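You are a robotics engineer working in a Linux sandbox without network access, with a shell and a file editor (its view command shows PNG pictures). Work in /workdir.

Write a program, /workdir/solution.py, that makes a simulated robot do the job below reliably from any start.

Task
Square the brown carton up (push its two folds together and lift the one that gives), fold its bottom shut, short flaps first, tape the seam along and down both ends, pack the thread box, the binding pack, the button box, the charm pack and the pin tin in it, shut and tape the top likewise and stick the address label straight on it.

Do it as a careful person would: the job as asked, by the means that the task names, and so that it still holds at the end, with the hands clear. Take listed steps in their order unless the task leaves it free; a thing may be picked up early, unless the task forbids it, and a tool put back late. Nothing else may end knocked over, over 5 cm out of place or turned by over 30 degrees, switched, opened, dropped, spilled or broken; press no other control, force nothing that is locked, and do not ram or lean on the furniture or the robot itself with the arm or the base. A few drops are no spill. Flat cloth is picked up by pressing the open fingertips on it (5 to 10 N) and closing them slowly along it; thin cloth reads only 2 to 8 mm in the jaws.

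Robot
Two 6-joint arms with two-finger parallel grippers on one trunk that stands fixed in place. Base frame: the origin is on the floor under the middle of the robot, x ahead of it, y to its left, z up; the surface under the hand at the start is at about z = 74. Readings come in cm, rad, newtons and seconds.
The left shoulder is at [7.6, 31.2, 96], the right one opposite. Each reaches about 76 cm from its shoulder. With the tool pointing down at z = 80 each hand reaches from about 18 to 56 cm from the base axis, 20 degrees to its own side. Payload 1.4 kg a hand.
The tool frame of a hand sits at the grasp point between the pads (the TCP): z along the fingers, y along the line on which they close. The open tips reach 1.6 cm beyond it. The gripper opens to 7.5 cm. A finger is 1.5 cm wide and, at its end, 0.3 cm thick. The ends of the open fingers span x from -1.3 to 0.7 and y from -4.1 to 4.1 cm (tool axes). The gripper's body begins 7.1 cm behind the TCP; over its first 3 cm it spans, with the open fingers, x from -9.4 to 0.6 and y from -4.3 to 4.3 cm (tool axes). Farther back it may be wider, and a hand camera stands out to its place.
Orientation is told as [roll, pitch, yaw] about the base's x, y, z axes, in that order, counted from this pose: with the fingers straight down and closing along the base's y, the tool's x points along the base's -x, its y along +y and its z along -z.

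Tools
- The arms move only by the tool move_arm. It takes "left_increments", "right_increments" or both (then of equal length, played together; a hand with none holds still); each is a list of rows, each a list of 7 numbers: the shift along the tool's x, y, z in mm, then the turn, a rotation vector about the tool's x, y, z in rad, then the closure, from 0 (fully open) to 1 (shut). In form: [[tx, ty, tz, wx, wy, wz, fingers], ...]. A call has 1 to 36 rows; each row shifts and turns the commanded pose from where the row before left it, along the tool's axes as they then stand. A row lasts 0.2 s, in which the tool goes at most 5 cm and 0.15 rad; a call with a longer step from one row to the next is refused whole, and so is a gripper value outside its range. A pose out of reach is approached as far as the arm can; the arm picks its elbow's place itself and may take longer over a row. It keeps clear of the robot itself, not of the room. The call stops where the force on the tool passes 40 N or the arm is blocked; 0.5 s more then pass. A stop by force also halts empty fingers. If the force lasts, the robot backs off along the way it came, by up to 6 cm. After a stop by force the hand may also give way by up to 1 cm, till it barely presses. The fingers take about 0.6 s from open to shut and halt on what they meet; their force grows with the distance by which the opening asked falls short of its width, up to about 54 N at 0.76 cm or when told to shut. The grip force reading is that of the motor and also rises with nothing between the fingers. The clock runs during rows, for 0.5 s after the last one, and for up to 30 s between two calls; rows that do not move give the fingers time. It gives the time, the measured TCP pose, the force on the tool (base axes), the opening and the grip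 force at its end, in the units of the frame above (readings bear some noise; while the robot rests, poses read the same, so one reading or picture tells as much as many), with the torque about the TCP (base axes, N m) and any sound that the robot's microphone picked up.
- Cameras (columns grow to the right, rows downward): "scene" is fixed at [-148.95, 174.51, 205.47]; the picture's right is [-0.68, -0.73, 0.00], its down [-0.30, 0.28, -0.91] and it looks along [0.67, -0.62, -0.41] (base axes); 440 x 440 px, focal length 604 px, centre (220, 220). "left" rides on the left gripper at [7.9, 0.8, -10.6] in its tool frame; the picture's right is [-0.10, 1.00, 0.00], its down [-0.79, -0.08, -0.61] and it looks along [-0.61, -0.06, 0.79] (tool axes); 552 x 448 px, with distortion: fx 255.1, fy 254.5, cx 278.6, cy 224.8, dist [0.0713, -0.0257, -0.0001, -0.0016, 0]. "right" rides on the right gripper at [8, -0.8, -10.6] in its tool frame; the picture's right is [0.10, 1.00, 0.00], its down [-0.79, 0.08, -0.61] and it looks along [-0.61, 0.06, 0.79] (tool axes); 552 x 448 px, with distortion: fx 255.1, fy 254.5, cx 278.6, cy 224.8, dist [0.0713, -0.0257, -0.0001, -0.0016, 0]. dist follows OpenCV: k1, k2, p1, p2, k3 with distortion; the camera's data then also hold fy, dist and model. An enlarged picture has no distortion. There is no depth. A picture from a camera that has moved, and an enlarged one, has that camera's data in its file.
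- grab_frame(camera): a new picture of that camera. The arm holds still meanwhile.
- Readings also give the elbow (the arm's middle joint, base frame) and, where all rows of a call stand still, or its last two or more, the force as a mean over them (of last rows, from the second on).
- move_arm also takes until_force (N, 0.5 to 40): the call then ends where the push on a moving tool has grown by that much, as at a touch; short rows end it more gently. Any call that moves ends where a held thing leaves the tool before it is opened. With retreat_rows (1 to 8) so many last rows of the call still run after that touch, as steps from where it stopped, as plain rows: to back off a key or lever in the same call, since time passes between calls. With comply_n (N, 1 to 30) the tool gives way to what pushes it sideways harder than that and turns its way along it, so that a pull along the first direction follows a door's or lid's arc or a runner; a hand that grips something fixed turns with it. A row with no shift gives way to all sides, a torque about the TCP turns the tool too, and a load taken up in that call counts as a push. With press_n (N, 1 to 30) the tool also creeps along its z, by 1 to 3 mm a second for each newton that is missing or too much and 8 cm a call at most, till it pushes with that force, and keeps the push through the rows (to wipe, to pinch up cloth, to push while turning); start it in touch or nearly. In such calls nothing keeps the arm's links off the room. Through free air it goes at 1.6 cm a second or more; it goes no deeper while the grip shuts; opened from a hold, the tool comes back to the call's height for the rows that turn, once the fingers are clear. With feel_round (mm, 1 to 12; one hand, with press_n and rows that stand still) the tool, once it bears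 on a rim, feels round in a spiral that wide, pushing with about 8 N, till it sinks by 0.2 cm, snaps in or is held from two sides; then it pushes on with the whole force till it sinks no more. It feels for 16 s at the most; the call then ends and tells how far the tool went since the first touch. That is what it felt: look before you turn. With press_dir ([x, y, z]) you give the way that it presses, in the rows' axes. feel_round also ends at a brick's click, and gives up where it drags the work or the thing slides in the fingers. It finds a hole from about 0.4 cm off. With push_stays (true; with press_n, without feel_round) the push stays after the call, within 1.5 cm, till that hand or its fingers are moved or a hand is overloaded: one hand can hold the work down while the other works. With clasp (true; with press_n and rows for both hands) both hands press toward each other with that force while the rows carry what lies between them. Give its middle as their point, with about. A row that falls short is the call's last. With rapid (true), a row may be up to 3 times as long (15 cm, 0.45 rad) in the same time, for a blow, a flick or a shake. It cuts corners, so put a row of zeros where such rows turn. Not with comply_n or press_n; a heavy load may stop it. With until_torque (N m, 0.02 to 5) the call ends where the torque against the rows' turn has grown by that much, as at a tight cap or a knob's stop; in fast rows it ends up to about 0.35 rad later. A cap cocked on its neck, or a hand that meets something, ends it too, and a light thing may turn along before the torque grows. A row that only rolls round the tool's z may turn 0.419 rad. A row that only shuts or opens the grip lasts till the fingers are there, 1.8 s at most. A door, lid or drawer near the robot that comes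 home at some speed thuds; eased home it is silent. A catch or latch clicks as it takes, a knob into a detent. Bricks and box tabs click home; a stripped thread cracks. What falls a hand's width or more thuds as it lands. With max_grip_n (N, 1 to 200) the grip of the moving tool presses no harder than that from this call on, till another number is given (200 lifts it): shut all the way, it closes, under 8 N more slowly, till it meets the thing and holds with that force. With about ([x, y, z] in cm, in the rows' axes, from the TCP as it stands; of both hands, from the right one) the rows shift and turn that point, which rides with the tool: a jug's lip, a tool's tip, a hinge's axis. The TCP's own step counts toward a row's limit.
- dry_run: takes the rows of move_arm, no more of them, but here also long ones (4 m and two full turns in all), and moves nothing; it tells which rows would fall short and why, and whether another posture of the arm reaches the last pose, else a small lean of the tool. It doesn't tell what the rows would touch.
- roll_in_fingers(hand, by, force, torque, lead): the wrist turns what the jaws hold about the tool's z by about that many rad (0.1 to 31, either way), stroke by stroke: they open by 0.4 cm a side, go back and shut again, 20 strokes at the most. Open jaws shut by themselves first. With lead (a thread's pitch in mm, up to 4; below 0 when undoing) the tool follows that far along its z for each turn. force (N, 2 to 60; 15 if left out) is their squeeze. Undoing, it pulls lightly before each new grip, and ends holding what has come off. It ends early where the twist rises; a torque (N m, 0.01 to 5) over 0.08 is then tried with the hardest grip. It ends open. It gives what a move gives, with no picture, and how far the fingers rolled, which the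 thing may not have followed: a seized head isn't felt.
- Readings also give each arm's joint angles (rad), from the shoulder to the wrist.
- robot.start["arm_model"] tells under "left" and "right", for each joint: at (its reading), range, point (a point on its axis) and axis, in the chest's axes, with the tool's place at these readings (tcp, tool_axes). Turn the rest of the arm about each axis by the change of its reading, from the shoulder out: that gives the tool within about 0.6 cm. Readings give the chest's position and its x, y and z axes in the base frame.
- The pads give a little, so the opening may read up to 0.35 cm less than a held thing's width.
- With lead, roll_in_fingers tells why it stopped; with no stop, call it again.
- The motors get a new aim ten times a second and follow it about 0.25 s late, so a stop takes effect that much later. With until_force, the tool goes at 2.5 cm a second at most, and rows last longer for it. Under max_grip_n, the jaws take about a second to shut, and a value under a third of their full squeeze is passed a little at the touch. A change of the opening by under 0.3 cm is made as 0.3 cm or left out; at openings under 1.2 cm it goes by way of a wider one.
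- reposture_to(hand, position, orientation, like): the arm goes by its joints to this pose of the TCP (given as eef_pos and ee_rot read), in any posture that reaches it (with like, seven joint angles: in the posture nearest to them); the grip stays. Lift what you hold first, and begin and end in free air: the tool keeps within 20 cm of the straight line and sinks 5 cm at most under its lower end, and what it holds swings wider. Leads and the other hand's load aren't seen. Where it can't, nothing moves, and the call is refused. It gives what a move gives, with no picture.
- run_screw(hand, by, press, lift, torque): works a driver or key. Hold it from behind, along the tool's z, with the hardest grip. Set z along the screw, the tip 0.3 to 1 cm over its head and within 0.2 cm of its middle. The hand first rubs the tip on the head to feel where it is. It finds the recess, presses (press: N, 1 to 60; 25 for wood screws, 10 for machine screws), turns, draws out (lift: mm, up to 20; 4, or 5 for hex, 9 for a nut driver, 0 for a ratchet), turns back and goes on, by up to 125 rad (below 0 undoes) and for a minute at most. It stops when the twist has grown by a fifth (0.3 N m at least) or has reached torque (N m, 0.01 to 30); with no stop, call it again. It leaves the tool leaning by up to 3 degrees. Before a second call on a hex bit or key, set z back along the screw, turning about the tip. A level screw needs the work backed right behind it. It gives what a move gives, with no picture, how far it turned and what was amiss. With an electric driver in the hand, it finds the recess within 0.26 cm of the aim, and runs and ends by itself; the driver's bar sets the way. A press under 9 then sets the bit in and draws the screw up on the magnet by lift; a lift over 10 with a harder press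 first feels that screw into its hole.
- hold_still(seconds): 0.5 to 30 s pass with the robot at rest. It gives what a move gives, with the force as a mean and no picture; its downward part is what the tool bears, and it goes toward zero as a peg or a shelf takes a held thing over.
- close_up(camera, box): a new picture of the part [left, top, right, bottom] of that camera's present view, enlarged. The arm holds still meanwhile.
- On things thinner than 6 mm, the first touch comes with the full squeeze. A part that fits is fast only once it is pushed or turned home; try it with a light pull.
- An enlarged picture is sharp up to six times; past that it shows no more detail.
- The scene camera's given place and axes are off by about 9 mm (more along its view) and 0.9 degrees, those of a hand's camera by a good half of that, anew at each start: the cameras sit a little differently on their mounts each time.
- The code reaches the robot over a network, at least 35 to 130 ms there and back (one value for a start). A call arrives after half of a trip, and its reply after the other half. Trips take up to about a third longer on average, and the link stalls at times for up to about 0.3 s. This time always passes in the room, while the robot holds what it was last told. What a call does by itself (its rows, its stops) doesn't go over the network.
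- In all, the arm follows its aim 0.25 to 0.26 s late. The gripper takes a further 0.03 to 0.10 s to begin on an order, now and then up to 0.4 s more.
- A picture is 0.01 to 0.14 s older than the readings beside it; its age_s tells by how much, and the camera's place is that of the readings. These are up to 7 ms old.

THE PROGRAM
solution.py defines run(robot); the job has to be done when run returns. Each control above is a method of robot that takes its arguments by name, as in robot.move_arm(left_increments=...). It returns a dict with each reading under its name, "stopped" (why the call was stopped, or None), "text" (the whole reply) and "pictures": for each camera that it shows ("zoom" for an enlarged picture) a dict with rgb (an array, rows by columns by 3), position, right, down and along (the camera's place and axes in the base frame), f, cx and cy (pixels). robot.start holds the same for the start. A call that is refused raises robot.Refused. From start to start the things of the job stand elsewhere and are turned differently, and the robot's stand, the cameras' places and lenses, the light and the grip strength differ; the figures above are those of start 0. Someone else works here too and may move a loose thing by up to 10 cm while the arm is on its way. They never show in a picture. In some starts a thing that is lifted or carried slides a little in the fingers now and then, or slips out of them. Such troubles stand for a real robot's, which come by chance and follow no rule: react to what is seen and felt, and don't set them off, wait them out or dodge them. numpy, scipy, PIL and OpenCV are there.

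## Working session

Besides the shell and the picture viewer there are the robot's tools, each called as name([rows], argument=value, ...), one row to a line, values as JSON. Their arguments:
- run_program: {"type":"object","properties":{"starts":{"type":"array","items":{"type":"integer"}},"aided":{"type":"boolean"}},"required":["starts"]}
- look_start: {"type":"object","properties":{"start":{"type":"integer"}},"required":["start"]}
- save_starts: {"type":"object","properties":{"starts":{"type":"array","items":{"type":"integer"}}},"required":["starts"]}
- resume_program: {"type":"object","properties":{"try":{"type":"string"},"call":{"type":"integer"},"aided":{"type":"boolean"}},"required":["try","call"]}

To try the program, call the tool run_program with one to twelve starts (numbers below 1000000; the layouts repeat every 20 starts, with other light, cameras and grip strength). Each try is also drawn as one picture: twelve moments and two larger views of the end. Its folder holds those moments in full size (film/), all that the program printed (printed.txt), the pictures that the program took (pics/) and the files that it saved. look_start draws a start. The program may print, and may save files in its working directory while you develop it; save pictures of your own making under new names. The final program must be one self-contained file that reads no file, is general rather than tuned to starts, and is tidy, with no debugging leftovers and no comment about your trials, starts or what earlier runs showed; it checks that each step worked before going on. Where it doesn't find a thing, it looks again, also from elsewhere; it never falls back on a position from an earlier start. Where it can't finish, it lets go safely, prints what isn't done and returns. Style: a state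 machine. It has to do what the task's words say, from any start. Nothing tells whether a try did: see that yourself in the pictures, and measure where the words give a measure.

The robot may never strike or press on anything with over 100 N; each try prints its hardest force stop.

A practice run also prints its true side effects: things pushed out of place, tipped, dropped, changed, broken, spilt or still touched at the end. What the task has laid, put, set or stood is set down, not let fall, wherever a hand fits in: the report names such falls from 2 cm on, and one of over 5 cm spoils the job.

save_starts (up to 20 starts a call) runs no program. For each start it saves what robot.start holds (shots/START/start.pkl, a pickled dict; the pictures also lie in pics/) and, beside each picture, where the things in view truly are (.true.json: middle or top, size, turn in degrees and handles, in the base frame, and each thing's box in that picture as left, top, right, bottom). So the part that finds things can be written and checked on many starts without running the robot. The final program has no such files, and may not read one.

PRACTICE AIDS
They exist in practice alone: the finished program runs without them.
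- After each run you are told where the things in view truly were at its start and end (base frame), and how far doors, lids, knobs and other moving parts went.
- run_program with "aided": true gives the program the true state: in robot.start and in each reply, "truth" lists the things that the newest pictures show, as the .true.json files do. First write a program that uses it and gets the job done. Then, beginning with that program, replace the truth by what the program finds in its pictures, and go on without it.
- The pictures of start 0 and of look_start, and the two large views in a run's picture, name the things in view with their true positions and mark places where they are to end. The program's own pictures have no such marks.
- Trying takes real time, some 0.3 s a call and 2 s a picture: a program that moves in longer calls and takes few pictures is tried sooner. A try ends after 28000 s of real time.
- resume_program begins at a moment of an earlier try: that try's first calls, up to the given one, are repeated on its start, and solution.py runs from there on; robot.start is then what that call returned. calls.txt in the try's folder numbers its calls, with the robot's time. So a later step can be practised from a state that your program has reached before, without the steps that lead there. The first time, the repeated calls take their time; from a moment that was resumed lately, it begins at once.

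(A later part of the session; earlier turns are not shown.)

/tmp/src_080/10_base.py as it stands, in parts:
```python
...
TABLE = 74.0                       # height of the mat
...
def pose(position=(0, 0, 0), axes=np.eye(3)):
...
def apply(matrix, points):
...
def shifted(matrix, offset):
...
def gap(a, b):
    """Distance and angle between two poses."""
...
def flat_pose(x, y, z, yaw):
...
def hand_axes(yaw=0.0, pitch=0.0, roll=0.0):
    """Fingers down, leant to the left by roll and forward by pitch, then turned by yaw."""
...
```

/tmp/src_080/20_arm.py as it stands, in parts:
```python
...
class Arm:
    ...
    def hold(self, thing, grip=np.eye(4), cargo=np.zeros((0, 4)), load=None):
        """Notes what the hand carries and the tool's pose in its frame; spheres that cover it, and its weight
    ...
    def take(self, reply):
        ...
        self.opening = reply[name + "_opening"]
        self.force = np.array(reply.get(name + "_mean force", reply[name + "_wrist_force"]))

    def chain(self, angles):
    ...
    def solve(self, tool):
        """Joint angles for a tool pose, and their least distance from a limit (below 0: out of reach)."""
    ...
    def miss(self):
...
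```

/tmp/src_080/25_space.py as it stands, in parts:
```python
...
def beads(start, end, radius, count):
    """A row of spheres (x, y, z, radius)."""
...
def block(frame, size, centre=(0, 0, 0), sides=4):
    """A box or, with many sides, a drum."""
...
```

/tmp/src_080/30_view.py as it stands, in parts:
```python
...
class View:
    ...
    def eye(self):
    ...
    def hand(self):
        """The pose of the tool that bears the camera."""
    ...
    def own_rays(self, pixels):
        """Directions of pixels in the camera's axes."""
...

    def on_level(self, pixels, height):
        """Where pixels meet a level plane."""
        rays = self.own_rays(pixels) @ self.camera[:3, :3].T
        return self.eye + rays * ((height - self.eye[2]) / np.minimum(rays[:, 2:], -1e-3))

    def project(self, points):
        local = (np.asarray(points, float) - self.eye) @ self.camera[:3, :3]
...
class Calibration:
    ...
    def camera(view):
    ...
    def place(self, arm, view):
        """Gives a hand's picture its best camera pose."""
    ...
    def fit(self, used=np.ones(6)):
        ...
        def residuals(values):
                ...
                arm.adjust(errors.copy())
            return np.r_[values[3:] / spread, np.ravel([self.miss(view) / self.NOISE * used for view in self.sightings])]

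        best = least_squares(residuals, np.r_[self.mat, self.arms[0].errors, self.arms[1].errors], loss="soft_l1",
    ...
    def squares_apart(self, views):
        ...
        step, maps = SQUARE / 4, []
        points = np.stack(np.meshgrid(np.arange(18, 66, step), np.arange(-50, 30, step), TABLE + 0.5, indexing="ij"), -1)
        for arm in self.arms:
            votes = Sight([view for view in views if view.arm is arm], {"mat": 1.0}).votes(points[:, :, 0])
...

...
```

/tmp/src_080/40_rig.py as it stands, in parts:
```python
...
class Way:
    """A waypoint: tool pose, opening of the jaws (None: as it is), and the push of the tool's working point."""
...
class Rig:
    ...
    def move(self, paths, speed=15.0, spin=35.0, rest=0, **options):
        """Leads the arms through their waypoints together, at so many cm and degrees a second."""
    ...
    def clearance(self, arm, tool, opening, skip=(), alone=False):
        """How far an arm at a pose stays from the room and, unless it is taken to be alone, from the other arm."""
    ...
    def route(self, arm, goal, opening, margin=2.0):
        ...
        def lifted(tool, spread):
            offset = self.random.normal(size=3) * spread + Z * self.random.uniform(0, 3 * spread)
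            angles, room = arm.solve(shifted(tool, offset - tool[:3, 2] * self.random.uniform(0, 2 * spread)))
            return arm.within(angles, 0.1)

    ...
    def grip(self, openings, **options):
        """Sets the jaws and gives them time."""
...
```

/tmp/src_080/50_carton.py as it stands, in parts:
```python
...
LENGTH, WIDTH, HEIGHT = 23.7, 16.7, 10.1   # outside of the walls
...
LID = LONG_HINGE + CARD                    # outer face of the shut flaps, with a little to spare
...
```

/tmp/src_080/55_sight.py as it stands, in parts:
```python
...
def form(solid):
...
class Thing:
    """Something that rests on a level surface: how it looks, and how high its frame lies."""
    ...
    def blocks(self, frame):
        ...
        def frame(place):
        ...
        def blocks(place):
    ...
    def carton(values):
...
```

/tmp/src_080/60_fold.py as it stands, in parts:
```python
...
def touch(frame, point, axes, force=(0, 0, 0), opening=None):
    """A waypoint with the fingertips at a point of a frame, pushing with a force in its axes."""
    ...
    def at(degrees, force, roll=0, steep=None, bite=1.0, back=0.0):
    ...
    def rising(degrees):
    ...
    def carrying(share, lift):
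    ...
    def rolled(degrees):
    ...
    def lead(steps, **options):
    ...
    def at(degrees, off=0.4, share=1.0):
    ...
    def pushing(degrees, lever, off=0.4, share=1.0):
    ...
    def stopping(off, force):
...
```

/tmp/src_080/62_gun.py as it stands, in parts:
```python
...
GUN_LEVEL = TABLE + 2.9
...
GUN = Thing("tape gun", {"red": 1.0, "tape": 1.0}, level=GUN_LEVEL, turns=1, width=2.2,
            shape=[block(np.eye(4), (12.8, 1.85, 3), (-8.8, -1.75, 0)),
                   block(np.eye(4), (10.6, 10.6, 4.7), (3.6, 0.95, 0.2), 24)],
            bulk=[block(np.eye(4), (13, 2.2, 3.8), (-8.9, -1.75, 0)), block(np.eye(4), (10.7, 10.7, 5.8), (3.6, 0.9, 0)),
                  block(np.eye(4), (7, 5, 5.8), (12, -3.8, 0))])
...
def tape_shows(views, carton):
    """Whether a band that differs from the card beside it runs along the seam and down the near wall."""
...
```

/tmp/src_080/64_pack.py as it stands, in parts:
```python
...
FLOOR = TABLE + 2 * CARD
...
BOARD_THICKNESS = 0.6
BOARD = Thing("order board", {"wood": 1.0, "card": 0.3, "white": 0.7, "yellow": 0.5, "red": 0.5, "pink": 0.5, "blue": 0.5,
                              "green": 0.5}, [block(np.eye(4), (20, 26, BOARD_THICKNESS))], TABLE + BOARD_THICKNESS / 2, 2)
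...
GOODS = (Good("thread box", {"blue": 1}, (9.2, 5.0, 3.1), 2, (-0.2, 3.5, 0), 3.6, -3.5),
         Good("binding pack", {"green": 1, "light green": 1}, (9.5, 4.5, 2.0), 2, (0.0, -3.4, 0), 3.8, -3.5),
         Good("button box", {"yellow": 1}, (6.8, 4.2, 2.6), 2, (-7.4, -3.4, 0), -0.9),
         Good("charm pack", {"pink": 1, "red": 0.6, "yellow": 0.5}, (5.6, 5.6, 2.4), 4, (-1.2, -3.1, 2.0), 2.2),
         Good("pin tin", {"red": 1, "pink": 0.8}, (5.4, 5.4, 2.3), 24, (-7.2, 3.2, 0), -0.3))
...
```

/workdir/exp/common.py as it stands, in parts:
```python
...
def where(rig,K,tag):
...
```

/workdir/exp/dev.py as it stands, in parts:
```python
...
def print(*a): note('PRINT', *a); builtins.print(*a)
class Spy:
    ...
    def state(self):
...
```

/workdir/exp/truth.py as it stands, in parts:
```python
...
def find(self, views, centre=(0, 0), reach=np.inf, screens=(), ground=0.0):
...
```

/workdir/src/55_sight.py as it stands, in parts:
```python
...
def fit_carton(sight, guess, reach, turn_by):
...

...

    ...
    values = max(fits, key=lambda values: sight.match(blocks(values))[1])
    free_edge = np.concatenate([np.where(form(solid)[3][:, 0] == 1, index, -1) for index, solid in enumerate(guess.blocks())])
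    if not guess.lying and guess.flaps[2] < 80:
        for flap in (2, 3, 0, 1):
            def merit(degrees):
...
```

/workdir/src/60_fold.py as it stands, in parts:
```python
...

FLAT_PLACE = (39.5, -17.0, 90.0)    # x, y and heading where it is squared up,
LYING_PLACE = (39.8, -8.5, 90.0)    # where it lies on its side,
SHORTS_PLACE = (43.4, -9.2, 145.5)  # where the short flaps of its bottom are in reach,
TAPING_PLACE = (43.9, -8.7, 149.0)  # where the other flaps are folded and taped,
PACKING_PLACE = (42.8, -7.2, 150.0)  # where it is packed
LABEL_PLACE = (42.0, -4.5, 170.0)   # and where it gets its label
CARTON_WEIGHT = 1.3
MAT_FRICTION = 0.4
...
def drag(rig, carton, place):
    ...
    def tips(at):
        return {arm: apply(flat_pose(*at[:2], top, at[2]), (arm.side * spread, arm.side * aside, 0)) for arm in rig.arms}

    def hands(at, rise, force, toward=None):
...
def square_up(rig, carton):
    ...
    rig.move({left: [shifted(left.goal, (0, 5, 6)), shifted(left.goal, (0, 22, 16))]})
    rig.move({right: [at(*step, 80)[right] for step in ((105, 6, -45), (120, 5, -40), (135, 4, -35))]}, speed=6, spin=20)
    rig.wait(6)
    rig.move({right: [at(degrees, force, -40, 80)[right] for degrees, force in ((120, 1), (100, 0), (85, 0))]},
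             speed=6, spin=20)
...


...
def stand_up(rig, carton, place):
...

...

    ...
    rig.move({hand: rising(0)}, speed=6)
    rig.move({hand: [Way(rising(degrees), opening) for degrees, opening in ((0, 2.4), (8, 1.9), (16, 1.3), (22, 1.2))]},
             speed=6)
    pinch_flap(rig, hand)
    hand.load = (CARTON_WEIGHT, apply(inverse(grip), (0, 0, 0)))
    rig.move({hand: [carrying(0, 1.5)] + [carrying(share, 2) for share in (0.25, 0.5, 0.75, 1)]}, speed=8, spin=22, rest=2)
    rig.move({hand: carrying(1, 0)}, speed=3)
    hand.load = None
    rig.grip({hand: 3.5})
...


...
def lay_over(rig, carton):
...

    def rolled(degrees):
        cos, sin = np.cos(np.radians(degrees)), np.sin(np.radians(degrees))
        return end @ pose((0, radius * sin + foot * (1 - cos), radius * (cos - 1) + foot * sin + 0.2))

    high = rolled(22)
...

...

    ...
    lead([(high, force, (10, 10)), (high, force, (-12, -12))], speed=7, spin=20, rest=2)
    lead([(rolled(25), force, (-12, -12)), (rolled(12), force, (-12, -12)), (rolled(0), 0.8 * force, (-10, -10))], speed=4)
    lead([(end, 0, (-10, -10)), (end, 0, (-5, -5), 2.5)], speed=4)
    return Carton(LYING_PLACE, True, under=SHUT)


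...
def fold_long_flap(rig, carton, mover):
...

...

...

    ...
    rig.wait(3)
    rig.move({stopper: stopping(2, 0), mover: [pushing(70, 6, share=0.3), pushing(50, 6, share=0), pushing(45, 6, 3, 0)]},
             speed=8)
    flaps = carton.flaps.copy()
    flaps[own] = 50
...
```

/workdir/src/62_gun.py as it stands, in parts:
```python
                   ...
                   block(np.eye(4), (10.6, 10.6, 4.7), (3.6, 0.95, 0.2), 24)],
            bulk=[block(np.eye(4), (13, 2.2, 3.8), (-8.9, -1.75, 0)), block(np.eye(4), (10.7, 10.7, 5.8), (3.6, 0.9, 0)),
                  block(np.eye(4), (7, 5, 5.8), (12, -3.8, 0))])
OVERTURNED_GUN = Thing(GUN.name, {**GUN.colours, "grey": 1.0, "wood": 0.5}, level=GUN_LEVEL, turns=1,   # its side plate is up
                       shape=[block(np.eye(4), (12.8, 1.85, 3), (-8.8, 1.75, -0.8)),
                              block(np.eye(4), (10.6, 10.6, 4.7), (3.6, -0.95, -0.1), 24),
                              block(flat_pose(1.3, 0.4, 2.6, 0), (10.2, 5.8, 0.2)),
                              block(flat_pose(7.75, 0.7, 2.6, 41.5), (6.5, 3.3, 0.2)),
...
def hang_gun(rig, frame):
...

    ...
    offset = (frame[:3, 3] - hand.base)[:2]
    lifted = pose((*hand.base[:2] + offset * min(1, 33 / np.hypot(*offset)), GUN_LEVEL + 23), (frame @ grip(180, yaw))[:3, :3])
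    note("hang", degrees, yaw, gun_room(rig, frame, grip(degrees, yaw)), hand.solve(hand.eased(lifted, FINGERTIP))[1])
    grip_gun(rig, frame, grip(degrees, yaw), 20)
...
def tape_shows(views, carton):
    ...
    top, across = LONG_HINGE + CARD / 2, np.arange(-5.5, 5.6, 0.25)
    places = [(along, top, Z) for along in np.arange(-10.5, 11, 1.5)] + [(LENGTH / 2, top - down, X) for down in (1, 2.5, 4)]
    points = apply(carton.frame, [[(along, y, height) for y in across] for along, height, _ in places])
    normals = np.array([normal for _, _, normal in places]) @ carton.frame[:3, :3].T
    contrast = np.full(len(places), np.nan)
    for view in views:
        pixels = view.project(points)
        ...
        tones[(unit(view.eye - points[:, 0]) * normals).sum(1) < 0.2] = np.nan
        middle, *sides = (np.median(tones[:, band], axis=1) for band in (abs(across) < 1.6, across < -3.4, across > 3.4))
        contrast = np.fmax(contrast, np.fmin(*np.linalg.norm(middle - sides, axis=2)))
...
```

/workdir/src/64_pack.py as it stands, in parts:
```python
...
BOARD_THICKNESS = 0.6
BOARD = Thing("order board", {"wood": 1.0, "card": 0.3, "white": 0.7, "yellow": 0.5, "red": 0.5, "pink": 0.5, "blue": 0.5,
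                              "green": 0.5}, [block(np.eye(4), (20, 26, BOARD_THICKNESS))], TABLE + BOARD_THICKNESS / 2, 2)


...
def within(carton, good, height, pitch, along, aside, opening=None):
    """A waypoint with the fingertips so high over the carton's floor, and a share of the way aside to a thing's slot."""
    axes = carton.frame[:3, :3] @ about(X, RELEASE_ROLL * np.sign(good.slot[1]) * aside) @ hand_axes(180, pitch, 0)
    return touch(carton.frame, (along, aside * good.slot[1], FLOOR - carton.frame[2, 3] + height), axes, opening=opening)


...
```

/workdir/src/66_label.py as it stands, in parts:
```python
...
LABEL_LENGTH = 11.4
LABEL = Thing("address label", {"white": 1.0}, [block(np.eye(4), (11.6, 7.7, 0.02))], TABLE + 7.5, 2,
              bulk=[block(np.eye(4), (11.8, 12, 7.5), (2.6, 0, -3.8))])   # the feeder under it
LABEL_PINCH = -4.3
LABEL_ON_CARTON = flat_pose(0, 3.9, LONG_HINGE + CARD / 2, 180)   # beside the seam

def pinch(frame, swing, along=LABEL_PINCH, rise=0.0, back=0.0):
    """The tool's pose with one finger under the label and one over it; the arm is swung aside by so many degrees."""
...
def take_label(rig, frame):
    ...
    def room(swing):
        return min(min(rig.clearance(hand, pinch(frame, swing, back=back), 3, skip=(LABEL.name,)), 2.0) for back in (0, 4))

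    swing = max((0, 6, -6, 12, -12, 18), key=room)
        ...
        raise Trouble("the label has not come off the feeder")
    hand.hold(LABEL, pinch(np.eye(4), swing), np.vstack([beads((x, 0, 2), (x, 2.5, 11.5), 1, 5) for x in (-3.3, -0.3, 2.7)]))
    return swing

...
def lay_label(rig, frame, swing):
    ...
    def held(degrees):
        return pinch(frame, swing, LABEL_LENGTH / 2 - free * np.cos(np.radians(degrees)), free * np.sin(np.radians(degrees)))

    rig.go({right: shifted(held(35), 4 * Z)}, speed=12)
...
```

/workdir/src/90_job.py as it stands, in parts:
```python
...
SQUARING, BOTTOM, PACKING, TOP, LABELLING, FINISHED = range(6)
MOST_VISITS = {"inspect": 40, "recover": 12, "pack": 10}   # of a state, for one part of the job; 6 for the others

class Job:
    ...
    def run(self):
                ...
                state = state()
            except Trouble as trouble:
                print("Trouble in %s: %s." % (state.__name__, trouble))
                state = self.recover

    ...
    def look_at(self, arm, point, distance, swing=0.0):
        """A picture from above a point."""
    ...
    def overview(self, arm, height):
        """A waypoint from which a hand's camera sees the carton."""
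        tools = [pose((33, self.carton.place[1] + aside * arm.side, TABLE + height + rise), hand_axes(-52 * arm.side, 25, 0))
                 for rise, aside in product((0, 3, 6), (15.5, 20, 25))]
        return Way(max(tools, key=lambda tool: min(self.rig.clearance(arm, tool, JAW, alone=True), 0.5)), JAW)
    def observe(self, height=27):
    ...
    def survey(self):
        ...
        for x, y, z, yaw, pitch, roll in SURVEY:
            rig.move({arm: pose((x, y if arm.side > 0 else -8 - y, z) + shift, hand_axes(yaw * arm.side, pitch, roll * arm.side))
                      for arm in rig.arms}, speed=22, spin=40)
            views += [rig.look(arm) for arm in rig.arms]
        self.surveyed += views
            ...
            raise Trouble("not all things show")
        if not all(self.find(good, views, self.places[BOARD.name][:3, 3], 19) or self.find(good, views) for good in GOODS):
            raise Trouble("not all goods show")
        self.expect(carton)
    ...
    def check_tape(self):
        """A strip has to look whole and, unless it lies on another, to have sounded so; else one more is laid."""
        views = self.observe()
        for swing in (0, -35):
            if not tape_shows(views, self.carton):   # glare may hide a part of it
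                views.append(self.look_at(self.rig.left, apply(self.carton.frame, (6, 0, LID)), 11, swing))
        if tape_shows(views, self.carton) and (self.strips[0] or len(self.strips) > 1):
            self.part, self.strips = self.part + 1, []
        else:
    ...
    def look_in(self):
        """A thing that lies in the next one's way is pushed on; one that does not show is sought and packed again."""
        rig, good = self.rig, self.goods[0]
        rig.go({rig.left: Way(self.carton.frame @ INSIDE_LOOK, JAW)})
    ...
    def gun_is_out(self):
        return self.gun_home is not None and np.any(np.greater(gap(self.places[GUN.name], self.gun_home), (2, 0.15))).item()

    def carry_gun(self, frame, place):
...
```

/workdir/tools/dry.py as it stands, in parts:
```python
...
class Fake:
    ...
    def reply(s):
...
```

```bash
cd /workdir && grep -n "\.force\b\|on_level" exp/dev.py exp/truth.py tools/*.py | head; python3 - <<'E'
exec(open('tools/sub.py').read())
sub('src/20_arm.py',('''        self.force = np.array(reply.get(name + "_mean force", reply[name + "_wrist_force"]))
''',''))
sub('src/30_view.py',
('''    def on_level(self, pixels, height):
        """Where pixels meet a level plane."""
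        rays = self.own_rays(pixels) @ self.camera[:3, :3].T
        return self.eye + rays * ((height - self.eye[2]) / np.minimum(rays[:, 2:], -1e-3))

''',''),
('''            return np.r_[values[3:] / spread, np.ravel([self.miss(view) / self.NOISE * used for view in self.sightings])]
''','''            misses = [self.miss(view) / self.NOISE * used for view in self.sightings]
            return np.r_[values[3:] / spread, np.ravel(misses)]
'''),
('''        points = np.stack(np.meshgrid(np.arange(18, 66, step), np.arange(-50, 30, step), TABLE + 0.5, indexing="ij"), -1)
''','''        grid = np.meshgrid(np.arange(18, 66, step), np.arange(-50, 30, step), TABLE + 0.5, indexing="ij")
        points = np.stack(grid, -1)
'''))
sub('src/40_rig.py',
('''            angles, room = arm.solve(shifted(tool, offset - tool[:3, 2] * self.random.uniform(0, 2 * spread)))
''','''            angles = arm.solve(shifted(tool, offset - tool[:3, 2] * self.random.uniform(0, 2 * spread)))[0]
'''))
sub('src/55_sight.py',
('''    free_edge = np.concatenate([np.where(form(solid)[3][:, 0] == 1, index, -1) for index, solid in enumerate(guess.blocks())])
''','''    free_edge = np.concatenate([np.where(form(solid)[3][:, 0] == 1, index, -1)
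                                for index, solid in enumerate(guess.blocks())])
'''))
sub('src/60_fold.py',
('''        return {arm: apply(flat_pose(*at[:2], top, at[2]), (arm.side * spread, arm.side * aside, 0)) for arm in rig.arms}
''','''        frame = flat_pose(*at[:2], top, at[2])
        return {arm: apply(frame, (arm.side * spread, arm.side * aside, 0)) for arm in rig.arms}
'''),
('''    rig.move({right: [at(*step, 80)[right] for step in ((105, 6, -45), (120, 5, -40), (135, 4, -35))]}, speed=6, spin=20)
''','''    rig.move({right: [at(*step, 80)[right] for step in ((105, 6, -45), (120, 5, -40), (135, 4, -35))]},
             speed=6, spin=20)
'''),
('''    rig.move({hand: [carrying(0, 1.5)] + [carrying(share, 2) for share in (0.25, 0.5, 0.75, 1)]}, speed=8, spin=22, rest=2)
''','''    rig.move({hand: [carrying(0, 1.5)] + [carrying(share, 2) for share in (0.25, 0.5, 0.75, 1)]},
             speed=8, spin=22, rest=2)
'''),
('''    rig.move({hand: [Way(rising(degrees), opening) for degrees, opening in ((0, 2.4), (8, 1.9), (16, 1.3), (22, 1.2))]},
             speed=6)
''','''    closing = ((0, 2.4), (8, 1.9), (16, 1.3), (22, 1.2))
    rig.move({hand: [Way(rising(degrees), opening) for degrees, opening in closing]}, speed=6)
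'''),
('''    lead([(rolled(25), force, (-12, -12)), (rolled(12), force, (-12, -12)), (rolled(0), 0.8 * force, (-10, -10))], speed=4)
''','''    lead([(rolled(25), force, (-12, -12)), (rolled(12), force, (-12, -12)), (rolled(0), 0.8 * force, (-10, -10))],
         speed=4)
'''),
('''    rig.move({stopper: stopping(2, 0), mover: [pushing(70, 6, share=0.3), pushing(50, 6, share=0), pushing(45, 6, 3, 0)]},
             speed=8)
''','''    easing = [pushing(70, 6, share=0.3), pushing(50, 6, share=0), pushing(45, 6, 3, 0)]
    rig.move({stopper: stopping(2, 0), mover: easing}, speed=8)
'''),
('''FLAT_PLACE = (39.5, -17.0, 90.0)    # x, y and heading where it is squared up,
LYING_PLACE = (39.8, -8.5, 90.0)    # where it lies on its side,
SHORTS_PLACE = (43.4, -9.2, 145.5)  # where the short flaps of its bottom are in reach,
TAPING_PLACE = (43.9, -8.7, 149.0)  # where the other flaps are folded and taped,
PACKING_PLACE = (42.8, -7.2, 150.0)  # where it is packed
LABEL_PLACE = (42.0, -4.5, 170.0)   # and where it gets its label
''','''# The carton is brought to these places (x, y, heading), because both arms reach the work there.
FLAT_PLACE = (39.5, -17.0, 90.0)      # to be squared up
LYING_PLACE = (39.8, -8.5, 90.0)      # to be stood on end
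SHORTS_PLACE = (43.4, -9.2, 145.5)    # to have the short flaps of its bottom folded
TAPING_PLACE = (43.9, -8.7, 149.0)    # to have the other flaps folded and taped
PACKING_PLACE = (42.8, -7.2, 150.0)   # to be packed
LABEL_PLACE = (42.0, -4.5, 170.0)     # to get its label
'''))
sub('src/62_gun.py',
('''            bulk=[block(np.eye(4), (13, 2.2, 3.8), (-8.9, -1.75, 0)), block(np.eye(4), (10.7, 10.7, 5.8), (3.6, 0.9, 0)),
                  block(np.eye(4), (7, 5, 5.8), (12, -3.8, 0))])
OVERTURNED_GUN = Thing(GUN.name, {**GUN.colours, "grey": 1.0, "wood": 0.5}, level=GUN_LEVEL, turns=1,   # its side plate is up
''','''            bulk=[block(np.eye(4), (13, 2.2, 3.8), (-8.9, -1.75, 0)),
                  block(np.eye(4), (10.7, 10.7, 5.8), (3.6, 0.9, 0)),
                  block(np.eye(4), (7, 5, 5.8), (12, -3.8, 0))])
# After a fall it may lie on its other side, with its metal plate up.
OVERTURNED_GUN = Thing(GUN.name, {**GUN.colours, "grey": 1.0, "wood": 0.5}, level=GUN_LEVEL, turns=1,
'''),
('''    lifted = pose((*hand.base[:2] + offset * min(1, 33 / np.hypot(*offset)), GUN_LEVEL + 23), (frame @ grip(180, yaw))[:3, :3])
''','''    nearer = hand.base[:2] + offset * min(1, 33 / np.hypot(*offset))
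    lifted = pose((*nearer, GUN_LEVEL + 23), (frame @ grip(180, yaw))[:3, :3])
'''),
('''    places = [(along, top, Z) for along in np.arange(-10.5, 11, 1.5)] + [(LENGTH / 2, top - down, X) for down in (1, 2.5, 4)]
''','''    places = [(along, top, Z) for along in np.arange(-10.5, 11, 1.5)]
    places += [(LENGTH / 2, top - down, X) for down in (1, 2.5, 4)]
'''),
('''    contrast = np.full(len(places), np.nan)
''','''    bands = abs(across) < 1.6, across < -3.4, across > 3.4
    contrast = np.full(len(places), np.nan)
'''),
('''for band in (abs(across) < 1.6, across < -3.4, across > 3.4))''','for band in bands)'))
sub('src/64_pack.py',
('''BOARD = Thing("order board", {"wood": 1.0, "card": 0.3, "white": 0.7, "yellow": 0.5, "red": 0.5, "pink": 0.5, "blue": 0.5,
                              "green": 0.5}, [block(np.eye(4), (20, 26, BOARD_THICKNESS))], TABLE + BOARD_THICKNESS / 2, 2)
''','''BOARD = Thing("order board", level=TABLE + BOARD_THICKNESS / 2, turns=2,   # on which the goods lie
              colours={"wood": 1.0, "card": 0.3, "white": 0.7, "yellow": 0.5, "red": 0.5, "pink": 0.5, "blue": 0.5,
                       "green": 0.5},
              shape=[block(np.eye(4), (20, 26, BOARD_THICKNESS))])
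'''),
('''    """A waypoint with the fingertips so high over the carton's floor, and a share of the way aside to a thing's slot."""
''','''    """A waypoint with the fingertips so high over the carton's floor, a share of the way aside to a thing's slot."""
'''),
('''    return touch(carton.frame, (along, aside * good.slot[1], FLOOR - carton.frame[2, 3] + height), axes, opening=opening)
''','''    point = along, aside * good.slot[1], FLOOR - carton.frame[2, 3] + height
    return touch(carton.frame, point, axes, opening=opening)
'''))
sub('src/66_label.py',
('''        return min(min(rig.clearance(hand, pinch(frame, swing, back=back), 3, skip=(LABEL.name,)), 2.0) for back in (0, 4))
''','''        tools = [pinch(frame, swing, back=back) for back in (0, 4)]
        return min(2.0, *(rig.clearance(hand, tool, 3, skip=(LABEL.name,)) for tool in tools))
'''),
('''    hand.hold(LABEL, pinch(np.eye(4), swing), np.vstack([beads((x, 0, 2), (x, 2.5, 11.5), 1, 5) for x in (-3.3, -0.3, 2.7)]))
''','''    hand.hold(LABEL, pinch(np.eye(4), swing), LABEL_SPHERES)
'''),
('''LABEL_ON_CARTON =''','''LABEL_SPHERES = np.vstack([beads((x, 0, 2), (x, 2.5, 11.5), 1, 5) for x in (-3.3, -0.3, 2.7)])   # in the tool's frame
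LABEL_ON_CARTON ='''),
('''        return pinch(frame, swing, LABEL_LENGTH / 2 - free * np.cos(np.radians(degrees)), free * np.sin(np.radians(degrees)))
''','''        cos, sin = np.cos(np.radians(degrees)), np.sin(np.radians(degrees))
        return pinch(frame, swing, LABEL_LENGTH / 2 - free * cos, free * sin)
'''))
sub('src/90_job.py',
('''        tools = [pose((33, self.carton.place[1] + aside * arm.side, TABLE + height + rise), hand_axes(-52 * arm.side, 25, 0))
''','''        axes = hand_axes(-52 * arm.side, 25, 0)
        tools = [pose((33, self.carton.place[1] + aside * arm.side, TABLE + height + rise), axes)
'''),
('''            rig.move({arm: pose((x, y if arm.side > 0 else -8 - y, z) + shift, hand_axes(yaw * arm.side, pitch, roll * arm.side))
                      for arm in rig.arms}, speed=22, spin=40)
''','''            rig.move({rig.left: pose((x, y, z) + shift, hand_axes(yaw, pitch, roll)),
                      rig.right: pose((x, -8 - y, z) + shift, hand_axes(-yaw, pitch, -roll))}, speed=22, spin=40)
'''),
('''        if not all(self.find(good, views, self.places[BOARD.name][:3, 3], 19) or self.find(good, views) for good in GOODS):
''','''        board = self.places[BOARD.name][:3, 3]
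        if not all(self.find(good, views, board, 19) or self.find(good, views) for good in GOODS):
'''),
('''        return self.gun_home is not None and np.any(np.greater(gap(self.places[GUN.name], self.gun_home), (2, 0.15))).item()
''','''        distance, angle = (0, 0) if self.gun_home is None else gap(self.places[GUN.name], self.gun_home)
        return bool(distance > 2 or angle > 0.15)
'''),
('''        views = self.observe()
        for swing in (0, -35):
            if not tape_shows(views, self.carton):   # glare may hide a part of it
                views.append(self.look_at(self.rig.left, apply(self.carton.frame, (6, 0, LID)), 11, swing))
        if tape_shows(views, self.carton) and (self.strips[0] or len(self.strips) > 1):
''','''        views, swings = self.observe(), [0, -35]
        while not (shows := tape_shows(views, self.carton)) and swings:   # glare may hide a part of it
            views.append(self.look_at(self.rig.left, apply(self.carton.frame, (6, 0, LID)), 11, swings.pop(0)))
        if shows and (self.strips[0] or len(self.strips) > 1):
'''),
('''            except Trouble as trouble:
                print("Trouble in %s: %s." % (state.__name__, trouble))
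''','''            except MISHAPS as trouble:
                print("Trouble in %s: %s." % (state.__name__, trouble))
'''),
('''            except Trouble as trouble:
                print("Trouble in %s: %s." % (step.__name__, trouble))
''','''            except MISHAPS as trouble:
                print("Trouble in %s: %s." % (step.__name__, trouble))
'''),
('''MOST_VISITS =''','''MISHAPS = (Trouble, ValueError, cv2.error)   # the last two come from a fit that has nothing to work on
MOST_VISITS ='''))
E
awk 'length>120 {print FILENAME":"FNR": "length}' src/*.py | tr '\n' ' '; tools/b.sh exp/truth.py | tail -1
```

```text
src/62_gun.py:149: 189 src/90_job.py:224: 122 dry ok, t=1148
```

```bash
cd /workdir && sed -n 224p src/90_job.py; python3 - <<'E'
exec(open('tools/sub.py').read())
sub('src/90_job.py',
('''        """A thing that lies in the next one's way is pushed on; one that does not show is sought and packed again."""
''','''        """A thing that lies in the next one's way is pushed on; one that does not show is sought and packed again."""
'''))
E
tools/b.sh exp/truth.py | tail -1
```

```text
        note("   patch", good.name, len(patch) / 16, self.patch_before / 16, len(patch) and np.percentile(patch[:, 0], 3))
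dry ok, t=1148
```

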